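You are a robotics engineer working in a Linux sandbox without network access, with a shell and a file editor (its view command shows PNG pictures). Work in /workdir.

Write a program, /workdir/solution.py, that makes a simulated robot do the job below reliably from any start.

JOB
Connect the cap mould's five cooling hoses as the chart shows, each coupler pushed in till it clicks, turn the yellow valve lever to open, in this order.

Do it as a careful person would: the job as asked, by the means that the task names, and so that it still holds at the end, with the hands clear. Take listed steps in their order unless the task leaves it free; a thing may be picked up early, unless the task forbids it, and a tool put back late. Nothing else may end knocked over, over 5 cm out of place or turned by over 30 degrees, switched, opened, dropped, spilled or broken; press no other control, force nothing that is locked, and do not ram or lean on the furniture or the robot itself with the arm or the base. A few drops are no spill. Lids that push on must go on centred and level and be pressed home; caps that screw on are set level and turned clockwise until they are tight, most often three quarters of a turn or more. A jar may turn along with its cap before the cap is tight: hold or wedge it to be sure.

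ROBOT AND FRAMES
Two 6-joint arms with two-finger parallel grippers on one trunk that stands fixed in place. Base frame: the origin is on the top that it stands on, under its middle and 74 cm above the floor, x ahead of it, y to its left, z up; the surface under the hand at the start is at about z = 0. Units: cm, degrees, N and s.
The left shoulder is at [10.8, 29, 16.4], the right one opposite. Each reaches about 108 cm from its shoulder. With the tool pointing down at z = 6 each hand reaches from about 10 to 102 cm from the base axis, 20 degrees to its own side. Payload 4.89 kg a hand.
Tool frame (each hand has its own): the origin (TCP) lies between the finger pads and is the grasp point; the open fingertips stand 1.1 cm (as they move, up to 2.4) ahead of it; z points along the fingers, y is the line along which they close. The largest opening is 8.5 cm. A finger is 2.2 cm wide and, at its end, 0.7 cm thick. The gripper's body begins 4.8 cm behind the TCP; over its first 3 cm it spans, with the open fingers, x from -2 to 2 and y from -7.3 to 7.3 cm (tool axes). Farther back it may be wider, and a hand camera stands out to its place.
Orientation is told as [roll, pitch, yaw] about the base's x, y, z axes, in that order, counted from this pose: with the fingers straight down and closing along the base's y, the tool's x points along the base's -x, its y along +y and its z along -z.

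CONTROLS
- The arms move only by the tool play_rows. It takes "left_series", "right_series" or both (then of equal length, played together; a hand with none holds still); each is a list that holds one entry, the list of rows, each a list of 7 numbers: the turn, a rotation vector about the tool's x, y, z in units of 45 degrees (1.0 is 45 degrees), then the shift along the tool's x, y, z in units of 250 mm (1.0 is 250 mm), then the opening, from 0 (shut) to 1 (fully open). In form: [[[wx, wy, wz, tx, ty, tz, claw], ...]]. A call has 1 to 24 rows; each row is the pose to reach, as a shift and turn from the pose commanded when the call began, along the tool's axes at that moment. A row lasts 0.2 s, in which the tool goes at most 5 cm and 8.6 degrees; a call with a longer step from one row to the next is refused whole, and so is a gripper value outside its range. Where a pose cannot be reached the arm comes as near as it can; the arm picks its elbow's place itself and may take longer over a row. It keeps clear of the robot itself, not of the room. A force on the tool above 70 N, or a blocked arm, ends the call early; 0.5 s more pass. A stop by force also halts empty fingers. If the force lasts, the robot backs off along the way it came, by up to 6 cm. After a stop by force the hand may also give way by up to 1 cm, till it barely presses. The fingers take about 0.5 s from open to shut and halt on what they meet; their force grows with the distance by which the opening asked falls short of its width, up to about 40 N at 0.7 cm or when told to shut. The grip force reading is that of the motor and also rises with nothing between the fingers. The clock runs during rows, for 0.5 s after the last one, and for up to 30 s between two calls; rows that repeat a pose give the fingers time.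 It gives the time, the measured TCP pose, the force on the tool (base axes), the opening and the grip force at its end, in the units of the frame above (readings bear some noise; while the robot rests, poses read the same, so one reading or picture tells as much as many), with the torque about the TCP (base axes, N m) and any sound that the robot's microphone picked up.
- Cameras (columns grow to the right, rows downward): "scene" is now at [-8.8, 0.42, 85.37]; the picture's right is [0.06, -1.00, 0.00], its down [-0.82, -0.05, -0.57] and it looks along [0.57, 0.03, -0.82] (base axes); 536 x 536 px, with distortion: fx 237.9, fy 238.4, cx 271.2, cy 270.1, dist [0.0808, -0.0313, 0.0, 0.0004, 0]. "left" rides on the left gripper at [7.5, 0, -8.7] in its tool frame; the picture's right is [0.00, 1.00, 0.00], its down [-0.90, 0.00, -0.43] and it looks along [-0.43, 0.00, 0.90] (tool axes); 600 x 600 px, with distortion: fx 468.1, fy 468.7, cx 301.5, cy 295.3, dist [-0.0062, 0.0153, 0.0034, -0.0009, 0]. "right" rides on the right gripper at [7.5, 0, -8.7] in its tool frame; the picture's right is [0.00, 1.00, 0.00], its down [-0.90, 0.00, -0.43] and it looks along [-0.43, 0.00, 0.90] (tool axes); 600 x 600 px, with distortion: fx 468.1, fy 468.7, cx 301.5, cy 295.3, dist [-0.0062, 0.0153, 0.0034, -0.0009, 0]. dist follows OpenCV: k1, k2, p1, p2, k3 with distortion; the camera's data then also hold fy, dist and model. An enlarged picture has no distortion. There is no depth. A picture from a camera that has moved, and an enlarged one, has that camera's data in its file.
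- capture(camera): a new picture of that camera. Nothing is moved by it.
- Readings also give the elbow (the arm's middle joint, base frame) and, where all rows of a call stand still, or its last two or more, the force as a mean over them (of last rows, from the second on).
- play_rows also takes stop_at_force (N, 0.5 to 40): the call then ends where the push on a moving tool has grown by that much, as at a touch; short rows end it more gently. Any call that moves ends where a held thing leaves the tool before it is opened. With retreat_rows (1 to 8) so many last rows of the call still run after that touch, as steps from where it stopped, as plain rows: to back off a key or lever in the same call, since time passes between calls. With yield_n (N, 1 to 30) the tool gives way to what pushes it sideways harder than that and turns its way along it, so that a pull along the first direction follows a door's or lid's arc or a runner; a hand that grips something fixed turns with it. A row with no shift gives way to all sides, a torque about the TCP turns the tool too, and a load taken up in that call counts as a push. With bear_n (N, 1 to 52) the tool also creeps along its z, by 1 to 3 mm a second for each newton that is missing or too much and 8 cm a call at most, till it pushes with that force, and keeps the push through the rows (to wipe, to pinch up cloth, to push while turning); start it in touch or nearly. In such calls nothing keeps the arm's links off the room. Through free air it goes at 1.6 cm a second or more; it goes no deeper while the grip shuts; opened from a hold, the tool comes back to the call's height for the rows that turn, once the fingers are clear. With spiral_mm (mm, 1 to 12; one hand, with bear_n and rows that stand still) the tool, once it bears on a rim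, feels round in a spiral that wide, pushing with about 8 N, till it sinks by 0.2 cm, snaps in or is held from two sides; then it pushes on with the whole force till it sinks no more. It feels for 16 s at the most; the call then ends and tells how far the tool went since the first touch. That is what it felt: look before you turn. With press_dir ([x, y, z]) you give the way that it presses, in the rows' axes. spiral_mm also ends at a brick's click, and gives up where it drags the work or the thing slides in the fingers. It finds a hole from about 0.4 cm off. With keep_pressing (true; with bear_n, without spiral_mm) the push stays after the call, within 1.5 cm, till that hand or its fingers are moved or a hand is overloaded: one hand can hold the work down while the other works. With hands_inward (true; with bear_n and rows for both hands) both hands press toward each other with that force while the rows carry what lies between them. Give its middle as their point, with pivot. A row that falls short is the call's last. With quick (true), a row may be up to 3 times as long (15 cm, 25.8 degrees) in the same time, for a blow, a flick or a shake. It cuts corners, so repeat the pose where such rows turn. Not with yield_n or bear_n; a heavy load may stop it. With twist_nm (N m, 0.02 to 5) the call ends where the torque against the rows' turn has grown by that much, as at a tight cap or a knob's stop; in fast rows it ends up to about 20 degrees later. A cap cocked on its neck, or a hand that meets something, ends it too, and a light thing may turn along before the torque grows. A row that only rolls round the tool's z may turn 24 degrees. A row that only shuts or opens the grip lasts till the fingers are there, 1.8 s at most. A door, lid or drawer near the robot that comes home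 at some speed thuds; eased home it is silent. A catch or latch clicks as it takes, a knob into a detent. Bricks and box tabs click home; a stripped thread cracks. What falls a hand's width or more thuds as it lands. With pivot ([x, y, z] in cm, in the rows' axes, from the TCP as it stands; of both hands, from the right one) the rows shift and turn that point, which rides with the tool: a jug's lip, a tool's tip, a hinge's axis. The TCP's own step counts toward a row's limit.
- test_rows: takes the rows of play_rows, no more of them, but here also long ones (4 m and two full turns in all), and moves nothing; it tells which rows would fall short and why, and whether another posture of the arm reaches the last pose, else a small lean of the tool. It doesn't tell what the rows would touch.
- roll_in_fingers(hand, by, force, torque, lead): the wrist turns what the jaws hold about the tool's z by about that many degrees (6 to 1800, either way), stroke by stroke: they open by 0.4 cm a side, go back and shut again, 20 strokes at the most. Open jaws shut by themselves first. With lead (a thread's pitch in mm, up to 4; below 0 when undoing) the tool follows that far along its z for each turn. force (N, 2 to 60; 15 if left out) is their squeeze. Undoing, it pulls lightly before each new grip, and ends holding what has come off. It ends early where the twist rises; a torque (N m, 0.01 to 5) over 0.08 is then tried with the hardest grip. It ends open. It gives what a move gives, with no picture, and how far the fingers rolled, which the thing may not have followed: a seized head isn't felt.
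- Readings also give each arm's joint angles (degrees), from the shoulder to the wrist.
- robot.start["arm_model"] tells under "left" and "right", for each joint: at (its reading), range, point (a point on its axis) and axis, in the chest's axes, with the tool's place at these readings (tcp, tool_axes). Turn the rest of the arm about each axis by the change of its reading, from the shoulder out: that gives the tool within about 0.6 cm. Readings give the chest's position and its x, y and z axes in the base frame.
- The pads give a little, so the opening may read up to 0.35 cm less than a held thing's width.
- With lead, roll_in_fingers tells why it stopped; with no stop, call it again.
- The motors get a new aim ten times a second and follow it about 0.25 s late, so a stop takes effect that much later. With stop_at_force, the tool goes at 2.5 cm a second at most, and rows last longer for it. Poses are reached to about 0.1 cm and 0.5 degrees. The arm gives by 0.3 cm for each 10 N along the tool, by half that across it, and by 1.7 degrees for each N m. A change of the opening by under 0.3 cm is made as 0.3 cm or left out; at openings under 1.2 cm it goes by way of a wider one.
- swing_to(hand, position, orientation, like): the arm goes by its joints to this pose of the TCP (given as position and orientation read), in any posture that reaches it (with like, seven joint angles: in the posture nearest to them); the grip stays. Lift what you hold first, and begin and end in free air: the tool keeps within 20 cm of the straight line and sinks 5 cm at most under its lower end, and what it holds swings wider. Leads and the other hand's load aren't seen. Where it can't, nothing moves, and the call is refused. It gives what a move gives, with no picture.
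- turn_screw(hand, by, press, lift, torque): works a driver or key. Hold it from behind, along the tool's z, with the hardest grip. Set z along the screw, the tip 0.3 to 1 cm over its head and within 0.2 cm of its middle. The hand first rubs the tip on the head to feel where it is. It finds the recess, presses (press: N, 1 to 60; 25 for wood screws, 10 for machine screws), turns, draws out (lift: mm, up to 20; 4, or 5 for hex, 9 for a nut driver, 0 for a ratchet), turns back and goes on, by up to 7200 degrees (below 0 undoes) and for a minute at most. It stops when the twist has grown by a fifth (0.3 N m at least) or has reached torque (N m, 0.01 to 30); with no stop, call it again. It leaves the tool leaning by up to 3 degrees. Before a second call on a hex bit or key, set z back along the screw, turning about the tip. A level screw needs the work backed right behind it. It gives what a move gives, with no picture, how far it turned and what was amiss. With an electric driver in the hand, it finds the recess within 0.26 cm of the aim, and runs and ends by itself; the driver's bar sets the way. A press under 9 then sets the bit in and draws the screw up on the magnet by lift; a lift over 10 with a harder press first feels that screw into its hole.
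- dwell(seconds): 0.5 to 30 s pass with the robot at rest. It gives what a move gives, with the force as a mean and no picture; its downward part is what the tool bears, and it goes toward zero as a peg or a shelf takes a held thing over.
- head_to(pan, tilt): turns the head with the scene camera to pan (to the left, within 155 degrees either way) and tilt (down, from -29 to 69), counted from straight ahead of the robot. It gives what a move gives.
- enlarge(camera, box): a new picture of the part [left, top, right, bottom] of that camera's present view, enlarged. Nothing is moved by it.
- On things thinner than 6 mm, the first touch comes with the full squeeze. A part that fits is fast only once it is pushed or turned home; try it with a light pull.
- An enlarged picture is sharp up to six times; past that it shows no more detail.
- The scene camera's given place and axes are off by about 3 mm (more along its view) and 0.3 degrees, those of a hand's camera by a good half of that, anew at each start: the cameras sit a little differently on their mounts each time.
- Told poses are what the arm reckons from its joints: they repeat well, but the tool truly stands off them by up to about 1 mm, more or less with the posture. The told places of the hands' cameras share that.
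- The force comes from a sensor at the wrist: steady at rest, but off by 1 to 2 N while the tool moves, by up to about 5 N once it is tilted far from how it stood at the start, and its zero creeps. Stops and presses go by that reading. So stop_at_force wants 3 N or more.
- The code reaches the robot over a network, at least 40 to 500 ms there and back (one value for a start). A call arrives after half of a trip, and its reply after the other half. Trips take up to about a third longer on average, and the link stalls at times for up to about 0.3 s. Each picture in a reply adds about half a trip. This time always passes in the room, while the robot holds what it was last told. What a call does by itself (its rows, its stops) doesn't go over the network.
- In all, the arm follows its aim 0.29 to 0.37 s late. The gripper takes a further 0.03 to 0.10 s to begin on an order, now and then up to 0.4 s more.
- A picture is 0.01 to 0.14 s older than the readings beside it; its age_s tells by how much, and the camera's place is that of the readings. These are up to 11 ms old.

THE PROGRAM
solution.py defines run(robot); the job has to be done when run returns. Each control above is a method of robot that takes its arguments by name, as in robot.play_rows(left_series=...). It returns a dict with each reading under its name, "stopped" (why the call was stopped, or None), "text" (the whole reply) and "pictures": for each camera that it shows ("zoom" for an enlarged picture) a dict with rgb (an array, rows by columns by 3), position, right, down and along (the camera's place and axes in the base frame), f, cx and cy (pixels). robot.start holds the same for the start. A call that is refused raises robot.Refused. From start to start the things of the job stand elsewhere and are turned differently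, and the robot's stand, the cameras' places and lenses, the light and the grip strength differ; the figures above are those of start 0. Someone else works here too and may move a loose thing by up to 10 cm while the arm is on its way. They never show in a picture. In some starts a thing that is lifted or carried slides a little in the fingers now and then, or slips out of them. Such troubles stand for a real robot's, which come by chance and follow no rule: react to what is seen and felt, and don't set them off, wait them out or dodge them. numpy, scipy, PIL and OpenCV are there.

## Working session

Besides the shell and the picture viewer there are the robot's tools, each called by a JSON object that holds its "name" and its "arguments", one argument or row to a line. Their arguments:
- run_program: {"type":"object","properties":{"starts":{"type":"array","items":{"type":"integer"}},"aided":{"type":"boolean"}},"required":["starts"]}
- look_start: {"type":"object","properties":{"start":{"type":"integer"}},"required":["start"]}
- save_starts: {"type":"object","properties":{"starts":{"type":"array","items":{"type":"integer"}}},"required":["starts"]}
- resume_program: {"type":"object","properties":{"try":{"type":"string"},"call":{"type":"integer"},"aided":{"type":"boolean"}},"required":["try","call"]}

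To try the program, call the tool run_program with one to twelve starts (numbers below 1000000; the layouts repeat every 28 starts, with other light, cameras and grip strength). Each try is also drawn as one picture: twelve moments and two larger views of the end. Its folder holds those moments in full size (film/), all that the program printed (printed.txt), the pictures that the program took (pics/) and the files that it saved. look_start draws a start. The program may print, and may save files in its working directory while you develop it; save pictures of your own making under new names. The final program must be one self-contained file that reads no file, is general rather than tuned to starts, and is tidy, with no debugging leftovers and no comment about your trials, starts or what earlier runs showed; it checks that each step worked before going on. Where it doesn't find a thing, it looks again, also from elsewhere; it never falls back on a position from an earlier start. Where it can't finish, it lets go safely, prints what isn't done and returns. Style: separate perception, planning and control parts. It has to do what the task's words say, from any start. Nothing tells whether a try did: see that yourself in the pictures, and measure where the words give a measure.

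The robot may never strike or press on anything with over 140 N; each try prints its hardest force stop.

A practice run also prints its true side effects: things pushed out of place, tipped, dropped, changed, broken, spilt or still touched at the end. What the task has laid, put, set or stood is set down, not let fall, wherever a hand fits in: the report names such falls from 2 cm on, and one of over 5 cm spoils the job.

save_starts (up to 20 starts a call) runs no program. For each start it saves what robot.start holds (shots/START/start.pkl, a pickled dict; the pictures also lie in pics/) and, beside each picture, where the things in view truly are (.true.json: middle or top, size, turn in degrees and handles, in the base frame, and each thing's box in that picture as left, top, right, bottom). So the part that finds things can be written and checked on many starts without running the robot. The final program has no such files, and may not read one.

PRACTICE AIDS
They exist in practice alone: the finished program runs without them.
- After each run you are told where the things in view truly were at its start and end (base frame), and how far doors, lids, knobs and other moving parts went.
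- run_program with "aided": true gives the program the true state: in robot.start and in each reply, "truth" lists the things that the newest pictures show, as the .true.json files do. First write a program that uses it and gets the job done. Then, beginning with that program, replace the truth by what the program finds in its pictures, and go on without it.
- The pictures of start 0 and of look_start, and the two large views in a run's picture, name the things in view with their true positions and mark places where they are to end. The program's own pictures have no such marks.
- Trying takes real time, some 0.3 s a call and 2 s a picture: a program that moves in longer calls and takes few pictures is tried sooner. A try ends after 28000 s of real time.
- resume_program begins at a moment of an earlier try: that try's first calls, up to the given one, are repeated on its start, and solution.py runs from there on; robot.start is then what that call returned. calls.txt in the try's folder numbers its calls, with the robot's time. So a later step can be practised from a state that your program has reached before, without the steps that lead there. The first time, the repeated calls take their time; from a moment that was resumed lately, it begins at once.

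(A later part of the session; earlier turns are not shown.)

```bash
cd /workdir && cat src/d_control.py
```

```text
# ======================================================================================
# Control
# ======================================================================================

class Setback(Exception):
    """A step didn't go as planned."""


class Arms:
    """Moves the hands along routes and keeps the latest readings."""
    MAX_ROWS = 24

    def __init__(self, robot):
        self.robot = robot
        self.pose = {side: np.zeros(6) for side in SIDES}
        self.jaws = {side: min(FULL_OPENING, robot.start[side + "_opening"]) for side in SIDES}
        self.clicked = False
        self.tracks = {side: [] for side in SIDES}
        self.note(robot.start)

    def note(self, reply):
        self.reply = reply
        self.clicked |= any(line.startswith("heard") and ("snap" in line or "click" in line)
                            for line in reply["text"].splitlines())
        for side in SIDES:
            turn = Rotation.from_euler("xyz", reply[side + "_orientation"], degrees=True)
            yaw, roll, pitch = turn.as_euler("ZXY", degrees=True)
            before = self.pose[side][3]
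            self.pose[side] = np.array([*reply[side + "_position"], before + wrap(yaw - before), -pitch, roll])

    def opening(self, side):
        return self.reply[side + "_opening"]

    def series(self, base, poses, sides):
        rows = {}
        for side in sides:
            track, axes = np.array([pose[side] for pose in poses]), rotation(base[side])
            turns = Rotation.from_matrix(axes.T @ rotation(track)).as_rotvec(degrees=True) / 45
            shifts = (track[:, :3] - base[side][:3]) @ axes / 25
            rows[side + "_series"] = [np.c_[turns, shifts, np.full(len(track), self.jaws[side] / FULL_OPENING)].tolist()]
        return rows

    def play(self, base, poses, sides, **options):
        try:
            self.note(self.robot.play_rows(**self.series(base, poses, sides), **options))
        except self.robot.Refused as refusal:
            raise Setback(f"a move was refused: {refusal}") from refusal

    def follow(self, route, step=4.5, touch=None):
        """Follows a route. With touch, a push of that force ends it, and the result is True."""
        sides = {side for waypoint in route for side in waypoint}
        base = dict(self.pose)
        poses = spread(base, route + route[-1:], step, 7.0)
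        for first in range(0, len(poses), self.MAX_ROWS):
            part = poses[first:first + self.MAX_ROWS]
            self.play(base, part, sides, **({"stop_at_force": touch} if touch else {}))
            base, stopped = part[-1], self.reply["stopped"]
            reached = np.argmin([sum(length(pose[side] - self.pose[side]) for side in sides) for pose in part])
            for side in sides:
                self.tracks[side] += [pose[side] for pose in part[:reached + 1]]
            if stopped and touch and "as was asked" in stopped:
                return True
            if stopped:
                if "blocked" in stopped and reached:
                    self.play(self.pose, part[max(0, reached - 2):reached][::-1], sides)
                raise Setback(stopped)
            for side in sides:
                error = self.pose[side] - base[side]
                if not touch and (length(error[:3]) > 1.0 or length(error[3:]) > 5):
                    raise Setback(f"the {side} hand fell short")
        return False

    def way_back(self, side):
        """The way that a hand has come since it was last parked, in reverse and over the hoses."""
        return [{side: at_height(pose, max(pose[2], 7.0))} for pose in self.tracks[side][::-1] + [PARK[side]]]

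    def forget_track(self, side):
        self.tracks[side] = []

    def set_jaws(self, sides, opening):
        self.jaws.update(dict.fromkeys(sides, opening))
        self.play(self.pose, [self.pose], sides)

    def feel_for_bore(self, side, axis):
        """Presses along an axis and feels round in a spiral till the nose sinks in."""
        press = (axis @ rotation(self.pose[side])).tolist()
        self.play(self.pose, [self.pose] * 3, [side], bear_n=10, spiral_mm=6, press_dir=press)

    def can_follow(self, route):
        """Asks the robot whether its arms reach the route's waypoints."""
        poses = spread(self.pose, route, 100.0, 100.0)[:self.MAX_ROWS]
        sides = {side for waypoint in route for side in waypoint}
        try:
            return "fall short" not in self.robot.test_rows(**self.series(self.pose, poses, sides))["text"]
        except self.robot.Refused:
            return True


class Eyes:
    """Takes pictures and hands them to perception."""
    HEAD_POSES = ((0, 62), (12, 55), (-12, 68))

    def __init__(self, robot):
        self.robot = robot
        self.shift = np.zeros(3)
        self.overview = None
        self.head_poses = itertools.cycle(self.HEAD_POSES)

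    def turn_head(self):
        pan, tilt = next(self.head_poses)
        self.robot.head_to(pan=pan, tilt=tilt)
        self.overview = View(self.robot.capture(camera="scene")["pictures"]["scene"], self.shift)

    def zoom(self, points):
        box = self.overview.box_round(points)
        return View(self.robot.enlarge(camera="scene", box=box)["pictures"]["zoom"], self.shift)

    def hand(self, side):
        return View(self.robot.capture(camera=side)["pictures"][side])

    def persist(self, look, what):
        """Looks, from other head poses too, till something is found."""
        for _ in range(2 * len(self.HEAD_POSES)):
            found = look()
            if found is not None:
                return found
            self.turn_head()
        raise Setback(f"{what} wasn't found")

    def fixture(self):
        rough = locate_manifolds(self.overview)
        if rough is None:
            return None
        views = [(self.zoom(rough.world(grid([-3, 3], span, [SOCKET_HEIGHT]))), names)
                 for span, names in (([0, 33], "AB123"), ([-33, 0], "456CD"))]
        return fit_sockets(views, rough, 2.1)

    def chart(self, fixture):
        return read_chart(self.zoom(fixture.world(grid([15], [-23, 23], [13, 39]))), fixture)

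    def lever(self, fixture):
        return lever_angle(self.zoom(fixture.world(grid([-9, 9], [18, 38], [LEVER_TOP]))), fixture)

    def bench(self, fixture):
        halves = ((-3, fixture.y + BENCH_HALF_WIDTH - 3), (fixture.y - BENCH_HALF_WIDTH + 3, 3))
        return BenchMap([self.zoom(grid([-4, fixture.x + 10], half, [0])) for half in halves], fixture)


class Job:
    MAX_ROUNDS = 45
    TOUCH = 9.0

    def __init__(self, robot):
        self.arms, self.eyes = Arms(robot), Eyes(robot)
        self.fixture = self.links = self.planner = None
        self.history = History()
        self.seated = {}
        self.held = {}
        self.offsets = {side: [] for side in SIDES}
        self.trail = []
        self.valve_open = False

    # ---- the job as a whole ----------------------------------------------------------

    def run(self):
        try:
            self.get_bearings()
            self.connect_hoses()
            self.open_valve()
        except Setback as setback:
            print("Giving up:", setback)
            self.let_go_and_park()
        self.report()

    def report(self):
        missing = [name for name in SOCKETS if name not in self.seated]
        if missing:
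            print("Not done: no coupler is seated in", ", ".join(missing))
        print("The valve is open." if self.valve_open else "Not done: the valve isn't open.")

    def get_bearings(self):
        """Finds the fixture, reads the chart and trues the head's camera by those of the hands."""
        self.arms.jaws = dict.fromkeys(SIDES, JAW_GAP)
        self.arms.follow([{side: at_height(pose, PARK[side][2]) for side, pose in self.arms.pose.items()}, PARK])
        self.arms.tracks = {side: [] for side in SIDES}
        self.eyes.turn_head()
        seen = self.eyes.persist(self.eyes.fixture, "the mould")
        self.links = self.eyes.persist(lambda: self.eyes.chart(seen), "the chart")
        print("Chart:", ", ".join(f"{colour} {left}-{right}" for colour, left, right in self.links))
        self.fixture = seen
        views = []
        for side, names in (("left", "AB12"), ("right", "56CD")):
            route = inspection_route(seen, self.arms.pose, side)
            if route:
                self.arms.follow(route)
                views.append((self.eyes.hand(side), names))
        for side in SIDES:
            self.park(side)
        close = fit_sockets(views, seen, 1.5) if views else None
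        if close is not None:
            self.fixture = Fixture(close.x, close.y, (close.yaw + seen.yaw) / 2)
            self.eyes.shift = np.array([close.x - seen.x, close.y - seen.y, 0.0])

    def connect_hoses(self):
        idle = 0
        for _ in range(self.MAX_ROUNDS):
            hoses = self.survey()
            if len(self.seated) == len(SOCKETS):
                return
            self.planner = Planner(self.fixture, self.links, self.search(hoses) if idle else hoses, self.history)
            plan = next((plan for plan in itertools.islice(self.planner.proposals(), 40)
                         if self.arms.can_follow(plan.rehearsal)), None)
            if plan is None:
                idle += 1
                if idle > len(Eyes.HEAD_POSES):
                    raise Setback("no way is left to take up the remaining hoses")
                self.eyes.turn_head()
                continue
            idle = 0
            self.history.plans.append(plan)
            print(f"{plan.kind} {plan.hose.colour}", *(hold.socket for hold in plan.holds if hold.socket))
            try:
                self.carry_out(plan)
            except Setback as setback:
                print("  setback:", setback)
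                self.recover(plan)
        raise Setback("too many rounds")

    def survey(self):
        """Finds the hoses, and checks that the seated couplers are still in their sockets."""
        bench = self.eyes.bench(self.fixture)
        if not all(shows_seated(bench.views, coupler) for coupler in self.seated.values()):
            self.eyes.turn_head()
            views, bench = bench.views, self.eyes.bench(self.fixture)
            self.seated = {name: coupler for name, coupler in self.seated.items()
                           if shows_seated(views, coupler) or shows_seated(bench.views, coupler)}
        return find_hoses(bench, list(self.seated.values()), self.links)

    def search(self, hoses):
        """Adds the hoses that the hands' cameras see where the robot hides the bench from its head."""
        for side in SIDES:
            route = lookout_route(self.fixture, self.arms.pose, side)
            if route and len(hoses) < len(self.links):
                self.arms.follow(route)
                bench = BenchMap([self.eyes.hand(side)], self.fixture)
                self.park(side)
                hoses = hoses + [hose for hose in find_hoses(bench, list(self.seated.values()), self.links)
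                                 if not hose.plugged() and np.median(Clutter(hoses).distance(hose.line)) > 1.2]
        return hoses

    # ---- actions ---------------------------------------------------------------------

    def carry_out(self, plan):
        self.arms.follow(plan.approach)
        self.take(plan.holds)
        if plan.kind == "lay":
            return self.lay(plan.holds[0].grip.side, plan.route)
        self.carry(plan.route)
        for hold in plan.holds:
            self.plug(hold)
            self.release([hold.grip.side])
        self.history.plans.clear()

    def take(self, holds):
        """Goes down from over the holds and grips them."""
        poses = {hold.grip.side: self.aim(hold) for hold in holds}
        self.arms.follow([{side: backed_off(pose, 4.5) for side, pose in poses.items()}])
        self.lower(poses, 0.35)
        self.arms.set_jaws(poses, 0.0)
        for hold in holds:
            if not -0.35 < self.arms.opening(hold.grip.side) - hold.grip.width() < 0.2:
                raise Setback(f"the {hold.grip.side} hand didn't get its hold")
        self.held = {hold.grip.side: hold for hold in holds}
        self.trail = [poses]
        for side, hold in self.held.items():
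            if hold.socket:
                self.offsets[side].append(held_offset(self.eyes.hand(side), *hold.grip.carried(self.arms.pose[side])))

    def aim(self, hold):
        """The pose for a hold; a coupler on the bench gets a close look first."""
        grip, due = hold.grip, hold.coupler
        if due.socket or not grip.on_coupler():
            return hold.taking()
        seen, fit = fit_lying_coupler(self.eyes.hand(grip.side), due.centre, due.heading, 1.25, 20)
        miss = length(seen.centre - due.centre)
        if fit < 0.35 + 0.2 * ramp(miss, 0.4, 0.8) or miss > 1.3 or seen.colour != due.colour:
            raise Setback(f"the {grip.side} hand doesn't find its coupler where it lay")
        return grip.pose(seen.centre, grip.unwind(due.heading) + wrap(seen.heading - due.heading))

    def lower(self, poses, tolerance):
        """Goes down to poses by touch; it is a setback to meet something early."""
        if self.arms.follow([poses], step=0.5, touch=self.TOUCH):
            if any(self.arms.pose[side][2] - pose[2] > tolerance for side, pose in poses.items()):
                raise Setback("the fingers came down on something")

    def carry(self, route, step=3.5):
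        self.trail += route
        self.arms.follow(route, step)
        for side, hold in self.held.items():
            if self.arms.opening(side) < hold.grip.width() - 0.45:
                raise Setback(f"the {side} hand lost its hold")

    def lay(self, side, route):
        """Carries the held coupler along a route that ends on the bench, and lets go there."""
        self.carry(route[:-1], step=3.0)
        self.arms.follow(route[-1:], step=0.5, touch=self.TOUCH)
        self.release([side])

    def release(self, sides):
        """Lets go, draws back and parks."""
        self.arms.set_jaws(sides, JAW_GAP)
        for side in sides:
            self.held.pop(side, None)
        for side in sorted(sides, key=lambda s: withdrawal(self.fixture, self.arms.pose, s) is None):
            self.withdraw(side)

    def withdraw(self, side):
        route = withdrawal(self.fixture, self.arms.pose, side)
        if route is None:
            return self.park(side)
        self.arms.follow(route)
        self.arms.forget_track(side)

    def park(self, side):
        if length(self.arms.pose[side] - PARK[side]) > 3:
            self.arms.follow(transit(self.fixture, self.arms.pose, side, PARK[side]) or self.arms.way_back(side))
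        self.arms.forget_track(side)

    def plug(self, hold):
        """Lines the held coupler up with its socket by sight, and pushes it in till it clicks."""
        arms, side, inward = self.arms, hold.grip.side, direction(self.fixture.yaw)
        self.carry(ready_route(hold, self.fixture), step=2.5)
        mouth = shifted(hold.facing(self.fixture, 0.0), self.misalignment(hold) * direction(self.fixture.yaw + 90))

        def travel():
            return hold.grip.pinch(arms.pose[side]) - hold.grip.pinch(mouth)

        def push(force):
            if not arms.clicked:
                goal = shifted(mouth, travel() + (OVERTRAVEL - SEATED_GAP - travel() @ inward) * inward)
                arms.follow([{side: goal}], step=0.15, touch=force)

        arms.follow([{side: shifted(mouth, -0.6 * inward)}], step=1.0)
        arms.clicked = False
        push(14)
        if travel() @ inward > ENTERED:
            push(30)
        if not arms.clicked:
            arms.feel_for_bore(side, inward)
            arms.follow([{side: shifted(mouth, travel())}], step=0.5, touch=20)
        for force in (30, 40):
            if travel() @ inward > ENTERED:
                push(force)
        if not arms.clicked:
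            raise Setback(f"no click at socket {hold.socket}")
        self.seated[hold.socket] = seated_coupler(self.fixture, hold.socket, hold.coupler.colour)

    def misalignment(self, hold):
        """How far to the left of its due place a hand has to go to meet its socket.

        What the camera's mount adds shows on the held couplers too, and is taken off. The rest
        is weighed against the fixture's place, which is known nearly as well.
        """
        offset = socket_offset(self.eyes.hand(hold.grip.side), self.fixture, hold.socket)
        if offset is None:
            raise Setback(f"socket {hold.socket} isn't in sight")
        return 0.75 * (offset - np.median(self.offsets[hold.grip.side]))

    def open_valve(self):
        for _ in range(4):
            angle = self.eyes.persist(lambda: self.eyes.lever(self.fixture), "the lever")
            self.valve_open = angle > 86
            if self.valve_open:
                return
            start = lever_pose(self.fixture, angle)
            self.arms.jaws["left"] = 4.2
            self.arms.follow([{"left": at_height(start, TRAVEL_HEIGHT + 4)}, {"left": shifted(start, 4.5 * UP)}])
            self.lower({"left": start}, 0.8)
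            self.arms.set_jaws(["left"], 2.35)
            arc = [{"left": lever_pose(self.fixture, turn)} for turn in np.linspace(angle, 95, 20)[1:]]
            self.arms.follow(arc, step=0.5, touch=30)
            self.arms.set_jaws(["left"], 4.2)
            self.arms.follow([{"left": at_height(self.arms.pose["left"], TRAVEL_HEIGHT + 4)}, {"left": PARK["left"]}])
        raise Setback("the lever doesn't turn all the way")

    # ---- after a setback -------------------------------------------------------------

    def recover(self, plan):
        """Sets down what is still held, where it can be taken up again, and parks."""
        for _ in range(3):
            try:
                return self.set_down(plan)
            except Setback as setback:
                print("  setback while setting down:", setback)
        self.let_go_and_park()

    def set_down(self, plan):
        arms = self.arms
        self.held = {side: hold for side, hold in self.held.items() if arms.opening(side) > 0.5}
        for side, hold in self.held.items():
            centre, axis, _ = hold.grip.carried(arms.pose[side])
            gap = -self.fixture.local(centre + NOSE_TIP * axis)[0]
            if hold.socket and gap < 1.0 and abs(centre[2] - SOCKET_HEIGHT) < 1.5:
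                arms.follow([{side: shifted(arms.pose[side], (gap - READY_GAP) * axis)}], step=0.4, touch=25)
        empty = [side for side in SIDES if side not in self.held and length(arms.pose[side] - PARK[side]) > 3]
        if empty:
            self.release(empty)
        if len(self.held) == 1:
            ((side, hold),) = self.held.items()
            partner = hold.socket and next(n for n in self.planner.link_at(hold.socket)[1:] if n != hold.socket)
            anchor = partner if partner in self.seated else None
            route = next(self.planner.set_down_routes(plan.hose, hold, arms.pose, anchor), None)
            if route:
                return self.lay(side, route)
        if self.held:
            self.retrace()

    def retrace(self):
        """Takes what is held back the way it came, and lets go of it on the bench."""
        track = [{side: poses[side] for side in self.held}
                 for poses in itertools.accumulate(self.trail, lambda before, now: {**before, **now})]
        nearest = int(np.argmin([sum(length(poses[side] - self.arms.pose[side]) for side in poses) for poses in track]))
        self.arms.follow(track[max(nearest, 1):0:-1] + [{s: shifted(p, 3 * UP) for s, p in track[0].items()}], step=3.0)
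        self.arms.follow(track[:1], step=0.5, touch=self.TOUCH)
        self.release(list(self.held))

    def let_go_and_park(self):
        """The last resort: lowers what is held till it touches, opens and draws back."""
        if self.fixture is None:
            return
        for side in SIDES:
            try:
                if side in self.held:
                    low = at_height(self.arms.pose[side], BODY_RADIUS + 2.0)
                    self.arms.follow([{side: low}], step=0.5, touch=self.TOUCH)
                if length(self.arms.pose[side] - PARK[side]) > 3:
                    self.release([side])
            except Setback as setback:
                print(f"The {side} hand couldn't draw back:", setback)


def run(robot):
    Job(robot).run()
```

```bash
cd /workdir && cat src/a_head.py src/b_perception.py
```

```text
"""Connect the cap mould's five cooling hoses as the chart shows, then open the valve.

The program works in rounds: it surveys the bench, plans one action and carries it out.
A hose whose couplers lie free is taken with both hands, bent to a U and plugged in. Any
other hose is first laid where both hands can take it. Lengths are in cm, angles in
degrees and forces in N; places are in the base frame unless said otherwise.
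"""
import itertools
from dataclasses import dataclass, field, replace

import cv2
import numpy as np
from scipy import ndimage, optimize
from scipy.spatial import cKDTree
from scipy.spatial.transform import Rotation

# ======================================================================================
# Dimensions and geometry
# ======================================================================================

# The fixture's frame: origin on the bench under the middle of the socket faces, x into them.
SOCKETS = {"A": 28.25, "B": 23.75, "1": 13.5, "2": 9.0, "3": 4.5,
           "4": -4.5, "5": -9.0, "6": -13.5, "C": -23.75, "D": -28.25}
SOCKET_HEIGHT = 4.0
MOULD = ((0, -15.75, 0), (8, 15.75, 10))
MOULD_PINS = ((1.5, -14.8, 10), (7, 14.8, 13.6))
SUPPLY = ((0, 21.25, 0), (6, 30.75, 10))
RETURN = ((0, -30.75, 0), (6, -21.25, 10))
LEVER = ((1.8, 24.5, 10), (4.2, 33.8, 14))
PIPEWORK = ((6, -30, 0), (28, 30, 9))
BRACKETS = ((2, -21.25, 0), (6, 21.25, 1.5))
CHART = ((13.5, -21.5, 0), (17, 21.5, 38))
BACK_WALL = ((28, -150, -80), (40, 150, 150))
SIDE_WALL = ((-150, -80, -80), (40, -58.9, 150))
BENCH_HALF_WIDTH = 60.0
LEVER_PIVOT = (3.0, 26.0)
LEVER_TOP = 13.9

# A coupler's stations along its axis, from its middle toward its nose.
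NOSE_TIP, SHOULDER, COLLAR_FRONT, COLLAR_BACK = 2.4, 1.0, -1.2, -2.4
BODY_RADIUS, NOSE_RADIUS, HOSE_RADIUS = 0.9, 0.435, 0.45
HOSE_LENGTH = 30.0
COLOURS = ("blue", "red", "black")

SIDES = {"left": 1, "right": -1}
UP = np.array([0.0, 0.0, 1.0])
FINGERS_DOWN = np.diag([-1.0, 1.0, -1.0])


def direction(heading):
    """Level unit vectors for headings."""
    angle = np.radians(heading)
    return np.stack([np.cos(angle), np.sin(angle), np.zeros_like(angle)], axis=-1)


def heading_of(vector):
    return np.degrees(np.arctan2(vector[..., 1], vector[..., 0]))


def wrap(angle):
    return (angle + 180.0) % 360.0 - 180.0


def length(vector):
    return np.linalg.norm(vector, axis=-1)


def unit(vector):
    return vector / np.maximum(length(vector), 1e-9)[..., None]


def ramp(value, low, high):
    return np.clip((value - low) / (high - low), 0.0, 1.0)


def grid(*axes):
    """All combinations of the axes' values, one to a row."""
    return np.stack(np.meshgrid(*axes, indexing="ij"), axis=-1).reshape(-1, len(axes)).astype(float)


def around(reach, step):
    count = int(round(reach / step))
    return np.arange(-count, count + 1) * step


def place_points(points, frames):
    """Local points (n, 3) set into level frames (..., [x, y, yaw]); gives (..., n, 3)."""
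    frames = np.asarray(frames, float)[..., None, :]
    points = np.asarray(points, float).reshape(-1, 3)
    origin = frames * [1, 1, 0]
    return (origin + points[:, :1] * direction(frames[..., 2])
            + points[:, 1:2] * direction(frames[..., 2] + 90) + points[:, 2:] * UP)


@dataclass
class Fixture:
    """The mould with its two manifolds, lever and chart."""
    x: float
    y: float
    yaw: float

    def world(self, local):
        return place_points(local, [self.x, self.y, self.yaw]).reshape(np.shape(local))

    def local(self, world):
        axes = np.array([direction(self.yaw), direction(self.yaw + 90), UP])
        return (world - np.array([self.x, self.y, 0.0])) @ axes.T

    def socket(self, name, standoff=0.0):
        """The point on a socket's axis that far in front of its face."""
        return self.world([-standoff, SOCKETS[name], SOCKET_HEIGHT])


@dataclass
class Coupler:
    centre: np.ndarray
    heading: float
    colour: str
    socket: str = None

    def at(self, station):
        return self.centre + station * direction(self.heading)


@dataclass(eq=False)
class Hose:
    """A hose's line from collar to collar, and those of its couplers that are in sight."""
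    colour: str
    line: np.ndarray
    ends: list
    below: list = field(default_factory=list)

    def plugged(self):
        return [end for end in self.ends if end.socket]

    def loose(self):
        return [end for end in self.ends if not end.socket]


# ======================================================================================
# Perception
# ======================================================================================

class View:
    """A picture with its camera, split into layers that tell how well a pixel fits a colour."""

    def __init__(self, picture, shift=0.0):
        self.origin = np.asarray(picture["position"], float) + shift
        u, _, vt = np.linalg.svd(np.array([picture[k] for k in ("right", "down", "along")], float))
        self.axes = u @ vt
        self.focal = np.array([picture["f"], picture.get("fy", picture["f"])], float)
        self.middle = np.array([picture["cx"], picture["cy"]], float)
        self.distortion = np.asarray(picture.get("dist", np.zeros(5)), float)
        self.layers = self._split(picture["rgb"])
        self.size = np.array(picture["rgb"].shape[1::-1])

    @staticmethod
    def _split(rgb):
        image = cv2.GaussianBlur(np.asarray(rgb, np.float32), (0, 0), 1.0)
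        pixels = image.reshape(-1, 3)[::7]
        pale = pixels[np.ptp(pixels, axis=1) < 0.35 * pixels.max(axis=1) + 1]
        white = np.median(pale[pale.mean(axis=1) >= np.percentile(pale.mean(axis=1), 60)], axis=0)
        r, g, b = np.moveaxis(image / white, -1, 0)
        redness = (r - g) / (r + g + 0.06)
        yellowness = (g - b) / (g + b + 0.06)
        return {"brass": ramp(yellowness, 0.08, 0.26) * ramp(redness, 0.36, 0.24),
                "red": ramp(redness, 0.2, 0.38),
                "blue": ramp((b - r) / (b + r + 0.06), 0.18, 0.4),
                "black": ramp(np.maximum(np.maximum(r, g), b), 0.5, 0.3),
                "yellow": (np.minimum(r, g) - b) / (g + b + 0.06),
                "light": (r + g + b) / 3}

    def project(self, points):
        seen = (points - self.origin) @ self.axes.T
        depth = np.maximum(seen[..., 2], 1e-3)
        x, y = np.clip(seen[..., 0] / depth, -1.6, 1.6), np.clip(seen[..., 1] / depth, -1.6, 1.6)
        k1, k2, p1, p2, k3 = self.distortion
        r2 = x * x + y * y
        gain = 1 + r2 * (k1 + r2 * (k2 + r2 * k3))
        bent = np.stack([x * gain + 2 * p1 * x * y + p2 * (r2 + 2 * x * x),
                         y * gain + 2 * p2 * x * y + p1 * (r2 + 2 * y * y)], axis=-1)
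        return bent * self.focal + self.middle

    def shows(self, points, border=2):
        pixels = self.project(points)
        return np.all((pixels > border) & (pixels < self.size - 1 - border), axis=-1)

    def read(self, layer, points):
        """A layer's values at points in space; zero outside the picture."""
        pixels = self.project(points)
        return ndimage.map_coordinates(self.layers[layer], [pixels[..., 1], pixels[..., 0]], order=1)

    def drop(self, points, old_height, new_height):
        """Slides points along their lines of sight from one height to another."""
        share = (self.origin[2] - new_height) / (self.origin[2] - old_height)
        return self.origin + (points - self.origin) * np.asarray(share)[..., None]

    def box_round(self, points):
        """The square part of the picture that holds the points."""
        pixels = self.project(points)
        low, high = pixels.min(axis=0), pixels.max(axis=0)
        side = min(np.max(high - low), self.size.min())
        corner = np.clip((low + high - side) / 2, 0, self.size - side)
        return [int(v) for v in (*corner, *(corner + side))]


def best_of(score, trials):
    values = np.concatenate([score(part) for part in np.array_split(trials, 1 + len(trials) // 3000)])
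    return trials[np.argmax(values)], float(values.max())


def polish(score, start, steps):
    """The nearest peak of a score."""
    simplex = np.vstack([np.zeros(len(steps)), np.eye(len(steps))])
    found = optimize.minimize(lambda z: -score((start + z * steps)[None])[0], simplex[0], method="Nelder-Mead",
                              options={"initial_simplex": simplex, "xatol": 0.03, "fatol": 1e-4})
    return start + found.x * steps, -float(found.fun)


# ---- the fixture ---------------------------------------------------------------------

def hexagon_score(view, centres, yaw):
    """How well brass rings with dark bores stand at the centres (..., 3) of upright faces."""
    angles = np.radians(np.arange(0, 360, 30))
    across = direction(np.asarray(yaw) + 90.0)[..., None, :]
    circle = np.cos(angles)[:, None] * across + np.sin(angles)[:, None] * UP

    def ring(radius):
        return view.read("brass", centres[..., None, :] + radius * circle).mean(axis=-1)

    return (ring(0.68) + ring(0.88)) / 2 - (ring(0.4) + ring(1.2)) / 2


def locate_manifolds(view):
    """The fixture's rough place, from its blue and its red block, or None."""
    skin = np.vstack([grid([0], [-4, 0, 4], [1, 6, 9]), grid([2, 5], [-4, 4], [10])])
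    rim = np.vstack([grid([-2], [-4, 0, 4], [0]), grid([0], [-7, 7], [1, 4]), grid([8.5], [-4, 4], [10])])

    def score(frames):
        total = 0.0
        for layer, box in (("blue", SUPPLY), ("red", RETURN)):
            middle = [0, (box[0][1] + box[1][1]) / 2, 0]
            total += view.read(layer, place_points(skin + middle, frames)).mean(axis=-1)
            total -= view.read(layer, place_points(rim + middle, frames)).mean(axis=-1)
        return total / 2

    frame, value = best_of(score, grid(np.arange(22, 70), around(28, 1), around(18, 3)))
    return Fixture(*frame) if value > 0.5 else None


def fit_sockets(views, guess, reach):
    """The fixture's place from the sockets that each view shows, or None.

    views: pairs of a view and the names of its sockets.
    """
    def score(frames):
        parts = [hexagon_score(view, place_points([[0, SOCKETS[n], SOCKET_HEIGHT] for n in names], frames),
                               frames[:, 2:]) for view, names in views]
        return np.concatenate(parts, axis=1).mean(axis=1)

    start = np.array([guess.x, guess.y, guess.yaw])
    frame, _ = best_of(score, start + grid(around(reach, 0.3), around(reach, 0.3), around(reach * 1.2, 0.6)))
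    frame, value = polish(score, frame, np.array([0.15, 0.15, 0.3]))
    return Fixture(*frame) if value > 0.1 else None


def socket_offset(view, fixture, name):
    """How far to the left of its due place a socket shows, or None if it isn't seen."""
    def score(shifts):
        return hexagon_score(view, fixture.socket(name) + fixture.world(np.pad(shifts, ((0, 0), (0, 1))))
                             - fixture.world([0, 0, 0]), fixture.yaw)

    shift, _ = best_of(score, grid(around(1.0, 0.1), around(0.8, 0.1)))
    shift, value = polish(score, shift, np.array([0.05, 0.05]))
    return shift[1] if value > 0.3 else None


def read_chart(view, fixture):
    """The chart's links as (colour, left socket, right socket), or None if it can't be read.

    The chart draws the sockets in their order on a bar, and each hose as an arc under it.
    """
    cell = 0.08
    heights, across = np.arange(38, 14, -cell), np.arange(21, -21, -cell)
    points = fixture.world(grid([15], across, heights)).reshape(len(across), len(heights), 3).swapaxes(0, 1)
    layers = {name: view.read(name, points) for name in ("blue", "red", "light")}
    paper = np.percentile(layers["light"], 75)
    ink = (layers["light"] < 0.68 * paper) | (layers["blue"] > 0.5) | (layers["red"] > 0.5)
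    bar = np.flatnonzero((ink.mean(axis=1) > 0.6) & (layers["blue"].mean(axis=1) > 0.06)
                         & (layers["red"].mean(axis=1) > 0.06))
    if not len(bar):
        return None
    top = bar.max() + int(0.7 / cell)
    pieces, _ = ndimage.label(ink[top:], np.ones((3, 3)))
    runs, count = ndimage.label(ink[top])
    feet = {}
    for run in range(1, count + 1):
        columns = np.flatnonzero(runs == run)
        feet.setdefault(pieces[0, columns[0]], []).append(columns.mean())
    arcs = {piece: ends for piece, ends in feet.items() if len(ends) == 2}
    order = sorted(sum(arcs.values(), []))
    if len(order) != len(SOCKETS):
        return None
    names, links = list(SOCKETS), []
    for piece, ends in arcs.items():
        tints = {colour: layers[colour][top:][pieces == piece].mean() for colour in ("blue", "red")}
        colour = max(tints, key=tints.get) if max(tints.values()) > 0.3 else "black"
        links.append((colour, names[order.index(ends[0])], names[order.index(ends[1])]))
    return links


def lever_angle(view, fixture):
    """How far the yellow lever is turned from shut toward open, or None if it isn't seen."""
    handle = grid(np.arange(2.5, 7.1, 0.5), [-0.8, 0, 0.8], [LEVER_TOP])
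    beside = grid(np.arange(2.5, 7.1, 0.5), [-1.3, 1.3], [LEVER_TOP])
    pivot = fixture.world([*LEVER_PIVOT, 0])

    def score(trials):
        frames = trials + [pivot[0], pivot[1], fixture.yaw + 90]
        return (view.read("brass", place_points(handle, frames)).mean(axis=-1)
                - view.read("brass", place_points(beside, frames)).mean(axis=-1))

    trial, _ = best_of(score, grid(around(0.6, 0.2), around(0.6, 0.2), np.arange(-20, 111, 1.5)))
    trial, value = polish(score, trial, np.array([0.1, 0.1, 1.0]))
    return trial[2] if value > 0.5 else None


# ---- couplers ------------------------------------------------------------------------

def coupler_score(view, centres, axes, slack):
    """How well the outline of a coupler's brass fits, for poses given as centres and axes (n, 3).

    Pairs of probes straddle each edge that the camera would see, slack to either side.
    """
    centres, axes = centres[:, None], axes[:, None]
    sight = view.origin - centres
    side = unit(np.cross(axes, sight))
    front = np.cross(side, axes)
    ahead = unit(np.cross(sight, side))
    ahead *= np.sign(np.sum(ahead * axes, axis=-1, keepdims=True))
    rim = np.where(np.sum(sight * axes, axis=-1, keepdims=True) > SHOULDER, -front, front)

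    def column(*values):
        return np.array(values, float)[None, :, None]

    def contrast(edge, outward):
        return (view.read("brass", edge - slack * outward) - view.read("brass", edge + slack * outward)).mean(axis=1)

    def arc(station, radius, facing, *angles):
        turn = np.radians(column(*angles))
        spoke = np.cos(turn) * facing + np.sin(turn) * side
        return centres + station * axes + radius * spoke, spoke

    signs = column(1, 1, 1, -1, -1, -1)
    flanks = contrast(centres + column(-0.8, 0, 0.7, -0.8, 0, 0.7) * axes + BODY_RADIUS * signs * side, signs * side)
    collar = contrast(arc(COLLAR_FRONT, BODY_RADIUS, front, -50, -25, 0, 25, 50)[0], -ahead)
    shoulder = contrast(arc(SHOULDER, BODY_RADIUS, rim, -60, -48, 48, 60)[0], ahead)
    nose = contrast(*arc(NOSE_TIP - NOSE_RADIUS, NOSE_RADIUS, ahead, -90, -45, 0, 0, 45, 90))
    return (flanks + collar + shoulder + nose) / 4


def fit_lying_coupler(view, centre, heading, reach, swing):
    """The coupler that lies on the bench near a guess, and how well it fits."""
    pixel = length(view.origin - centre) / view.focal[0]

    def score(slack):
        return lambda poses: coupler_score(view, poses * [1, 1, 0] + BODY_RADIUS * UP, direction(poses[:, 2]), slack)

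    trials = [centre[0], centre[1], heading] + grid(around(reach, 0.25), around(reach, 0.25), around(swing, 10))
    pose, _ = best_of(score(0.35), trials)
    pose, _ = polish(score(max(0.2, 1.8 * pixel)), pose, np.array([0.15, 0.15, 5.0]))
    pose, value = polish(score(max(0.1, 1.8 * pixel)), pose, np.array([0.06, 0.06, 2.0]))
    collar = place_points(grid([-2.1, -1.8, -1.5], [-0.3, 0, 0.3], [1.6]), pose)
    tints = {colour: view.read(colour, collar).mean() for colour in COLOURS}
    tints["black"] *= 1 - max(tints["blue"], tints["red"])
    colour = max(tints, key=tints.get)
    return Coupler(np.array([pose[0], pose[1], BODY_RADIUS]), wrap(pose[2]), colour), value


def held_offset(view, centre, axis, upward):
    """How far to its left a coupler that was just gripped shows, from its due place."""
    frame = np.array([axis, np.cross(upward, axis), upward])

    def score(slack):
        return lambda shifts: coupler_score(view, centre + shifts @ frame, np.tile(axis, (len(shifts), 1)), slack)

    shift, _ = best_of(score(0.2), grid(around(1.2, 0.15), around(0.45, 0.15), around(0.6, 0.3)))
    return polish(score(0.07), shift, np.array([0.08, 0.05, 0.08]))[0][1]


def shows_seated(views, coupler):
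    """Whether a coupler's brass body shows in front of its socket."""
    body = np.array([coupler.at(station) + 0.6 * UP for station in (-1.0, -0.7, -0.4)])
    return best_view(views, coupler.centre).read("brass", body).mean() > 0.15


def best_view(views, point):
    """The view that shows a point farthest from its border."""
    return max(views, key=lambda view: np.min(np.r_[view.project(point), view.size - view.project(point)]))


# ---- the bench as a whole ------------------------------------------------------------

class BenchMap:
    """Several views from one place, drawn as a plan of the bench."""
    CELL = 0.125
    HEIGHT = 0.7

    def __init__(self, views, fixture):
        self.views, self.fixture = views, fixture
        self.corner = np.array([-12.0, fixture.y - BENCH_HALF_WIDTH - 3])
        xs = np.arange(self.corner[0], fixture.x + 22, self.CELL)
        ys = np.arange(self.corner[1], fixture.y + BENCH_HALF_WIDTH + 3, self.CELL)
        points = grid(xs, ys, [self.HEIGHT]).reshape(len(xs), len(ys), 3)
        self.layers = {name: np.zeros(points.shape[:2], np.float32) for name in ("brass", "red", "blue", "light")}
        self.hidden = np.ones(points.shape[:2], bool)
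        for view in views:
            fresh = self.hidden & view.shows(points)
            self.hidden &= ~fresh
            for name, layer in self.layers.items():
                layer[fresh] = view.read(name, points[fresh])
        self.hidden |= self._shadow_of_fixture()
        self._find_dark_lines()
        for name in ("brass",) + COLOURS:
            self.layers[name][self.hidden] = 0

    def cells(self, points):
        return (points[..., :2] - self.corner) / self.CELL

    def read(self, layer, points):
        return ndimage.map_coordinates(layer, np.moveaxis(self.cells(points), -1, 0), order=1)

    def _shadow_of_fixture(self):
        mask = np.zeros(self.hidden.shape, np.uint8)
        for low, high in (MOULD, MOULD_PINS, SUPPLY, RETURN, LEVER, PIPEWORK):
            corners = self.fixture.world(grid(*zip(np.subtract(low, 0.3), np.add(high, 0.5))))
            outline = self.cells(self.views[0].drop(corners, corners[:, 2], self.HEIGHT))[:, ::-1]
            cv2.fillConvexPoly(mask, cv2.convexHull(outline.round().astype(np.int32)), 1)
        return mask > 0

    def _find_dark_lines(self):
        light = self.layers["light"]
        width = int(2.6 / self.CELL) | 1
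        ground = cv2.morphologyEx(light, cv2.MORPH_CLOSE, cv2.getStructuringElement(cv2.MORPH_ELLIPSE, (width, width)))
        tinted = np.maximum.reduce([self.layers[name] for name in ("brass", "red", "blue")])
        plain = 1 - cv2.dilate(tinted, np.ones((3, 3), np.uint8))
        self.layers["black"] = (ramp(light / np.maximum(ground, 0.05), 0.65, 0.4) * plain).astype(np.float32)

    def blurred(self, name, radius):
        return cv2.GaussianBlur(self.layers[name], (0, 0), radius / self.CELL)

    def hose_evidence(self, colour):
        """High along the middle of hoses of a colour, and undecided where they may be covered."""
        own = np.minimum(1.0, 1.15 * self.blurred(colour, 0.25))
        others = np.maximum.reduce([self.blurred(name, 0.2) for name in ("brass",) + COLOURS if name != colour])
        return np.maximum(own, 0.4 * np.maximum(others, self.hidden)).astype(np.float32)


def find_loose_couplers(bench, seated):
    """All couplers that lie on the bench."""
    brass = bench.blurred("brass", 0.6)
    peaks = np.argwhere((brass > 0.3) & (brass == ndimage.maximum_filter(brass, size=int(1.5 / bench.CELL))))
    taken = [bench.views[0].drop(coupler.centre, SOCKET_HEIGHT, bench.HEIGHT) for coupler in seated]
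    found = []
    for peak in sorted(peaks, key=lambda p: -brass[tuple(p)])[:24]:
        centre = np.append(bench.corner + peak * bench.CELL, BODY_RADIUS)
        off_bench = abs(bench.fixture.local(centre)[1]) > BENCH_HALF_WIDTH + 1
        if off_bench or any(length((centre - point)[:2]) < 1.7 for point in taken):
            continue
        coupler, value = fit_lying_coupler(best_view(bench.views, centre), centre, 0.0, 1.0, 180)
        if value > 0.33:
            found.append((value, coupler))
    couplers = []
    for _, coupler in sorted(found, key=lambda pair: -pair[0]):
        if all(length(coupler.centre - other.centre) > 1.5 for other in couplers):
            couplers.append(coupler)
    return couplers


def follow_hose(bench, evidence, start, goals):
    """Follows a hose from a collar for its length, with a beam search.

    start and goals: collars as (point, heading of the coupler). Gives the line, its cost
    and, for each goal that a line reaches, that line and its cost.
    """
    turns = np.array([-15.0, -9.0, -4.0, 0.0, 4.0, 9.0, 15.0])
    lines = start[0][None, None, :]
    headings, costs = np.array([start[1] + 180.0]), np.zeros(1)
    reached = {}
    for step in range(1, int(HOSE_LENGTH) + 3):
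        parent = np.repeat(np.arange(len(costs)), len(turns))
        turn = np.tile(turns, len(costs))
        new_headings = headings[parent] + turn
        tips = lines[parent, -1] + direction(new_headings)
        new_costs = costs[parent] + 1 - bench.read(evidence, tips) + 0.0016 * turn ** 2
        order = np.argsort(new_costs)
        keys = np.round(np.c_[tips[order, :2] / 0.3, new_headings[order] / 6]).astype(np.int64)
        keep = order[np.sort(np.unique(keys @ [1 << 40, 1 << 20, 1], return_index=True)[1])[:700]]
        lines = np.concatenate([lines[parent[keep]], tips[keep, None]], axis=1)
        headings, costs = new_headings[keep], new_costs[keep]
        if step == int(HOSE_LENGTH):
            free = lines[0], costs[0]
        for index, (point, heading) in enumerate(goals if step >= HOSE_LENGTH - 2 else ()):
            miss = length((lines[:, -1] - point)[:, :2])
            total = costs * HOSE_LENGTH / step + 2 * miss + np.abs(wrap(headings - heading)) / 15
            best = np.argmin(total)
            if miss[best] < 1.5 and total[best] < reached.get(index, (None, np.inf))[1]:
                reached[index] = lines[best], total[best]
    return free, reached


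def raise_line(view, line, ends):
    """Gives a line from the plan its heights: a hose sags from a socket toward the bench."""
    run = np.arange(len(line), dtype=float)
    floor = 2.3 if sum(bool(end.socket) for end in ends) == 2 else HOSE_RADIUS
    heights = np.full(len(line), floor)
    for end, distance in zip(ends, (run, run[::-1])):
        sag = 0.5 + 0.5 * np.cos(np.pi * np.minimum(distance / (15.0 if end.socket else 6.0), 1.0))
        heights = np.maximum(heights, floor + (end.centre[2] - floor) * sag)
    return view.drop(line * [1, 1, 0] + BenchMap.HEIGHT * UP, BenchMap.HEIGHT, heights)


def outline_of(hose):
    """Points along a hose and its couplers, with their radii."""
    steps = np.linspace(0, len(hose.line) - 1, 2 * len(hose.line) - 1)
    points = [np.stack([np.interp(steps, np.arange(len(hose.line)), axis) for axis in hose.line.T], axis=1)]
    radii = [np.full(len(steps), HOSE_RADIUS)]
    ends = list(hose.ends)
    if len(ends) == 1:
        heading = heading_of(hose.line[-1] - hose.line[-3])
        ends.append(Coupler(hose.line[-1] - COLLAR_BACK * direction(heading), heading, hose.colour))
    for end in ends:
        points.append(np.array([end.at(station) for station in (-1.7, -1.1, -0.5, 0.0, 0.4, 1.4, 2.0)]))
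        radii.append([BODY_RADIUS] * 5 + [NOSE_RADIUS] * 2)
    return np.vstack(points), np.concatenate(radii)


def note_crossings(bench, hoses):
    """Notes for each hose which others lie on it, or may do so."""
    for hose, other in itertools.permutations(hoses, 2):
        points, _ = outline_of(hose)
        gaps, _ = cKDTree(outline_of(other)[0][:, :2]).query(points[:, :2])
        if gaps.min() > 0.6:
            continue
        crossing = points[gaps <= max(0.35, gaps.min())]
        shown = {h: bench.read(bench.layers[h.colour], crossing).mean() for h in (hose, other)}
        if shown[hose] < shown[other] + 0.3:
            hose.below.append(other)


def coupler_pools(couplers, links):
    """Groups of couplers that may share a hose, with their colour: each made link, then the rest."""
    pairs = [(colour, [end for end in couplers if end.socket in names]) for colour, *names in links]
    pools = [(colour, pair) for colour, pair in pairs if len(pair) == 2]
    linked = {end.socket for _, pair in pools for end in pair}
    return pools + [(colour, [end for end in couplers if end.colour == colour and end.socket not in linked])
                    for colour in COLOURS]


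def find_hoses(bench, seated, links):
    """All hoses on the bench. seated: the couplers that are known to be in their sockets."""
    view, hoses = bench.views[0], []
    for colour, ends in coupler_pools(seated + find_loose_couplers(bench, seated), links):
        collars = [(view.drop(end.at(COLLAR_BACK), end.centre[2], bench.HEIGHT), end.heading) for end in ends]
        evidence = bench.hose_evidence(colour)
        traces = [follow_hose(bench, evidence, collar, collars) for collar in collars]
        joins = sorted((cost, first, second) for first, (free, reached) in enumerate(traces)
                       for second, (_, cost) in reached.items() if second != first and cost < free[1] + 6)
        single = set(range(len(ends)))
        for _, first, second in joins:
            if {first, second} <= single:
                single -= {first, second}
                pair = [ends[first], ends[second]]
                hoses.append(Hose(colour, raise_line(view, traces[first][1][second][0], pair), pair))
        for index in sorted(single, key=lambda i: traces[i][0][1]):
            line = traces[index][0][0]
            hose = Hose(colour, raise_line(view, line, [ends[index]]), [ends[index]])
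            fresh = np.ones(len(line), bool)
            for other in hoses:
                if other.colour == colour:
                    fresh &= cKDTree(other.line[:, :2]).query(hose.line[:, :2])[0] > 0.8
            if ends[index].socket or np.sum(fresh & (bench.read(evidence, line) > 0.6)) >= 12:
                hoses.append(hose)
    note_crossings(bench, hoses)
    return hoses
```

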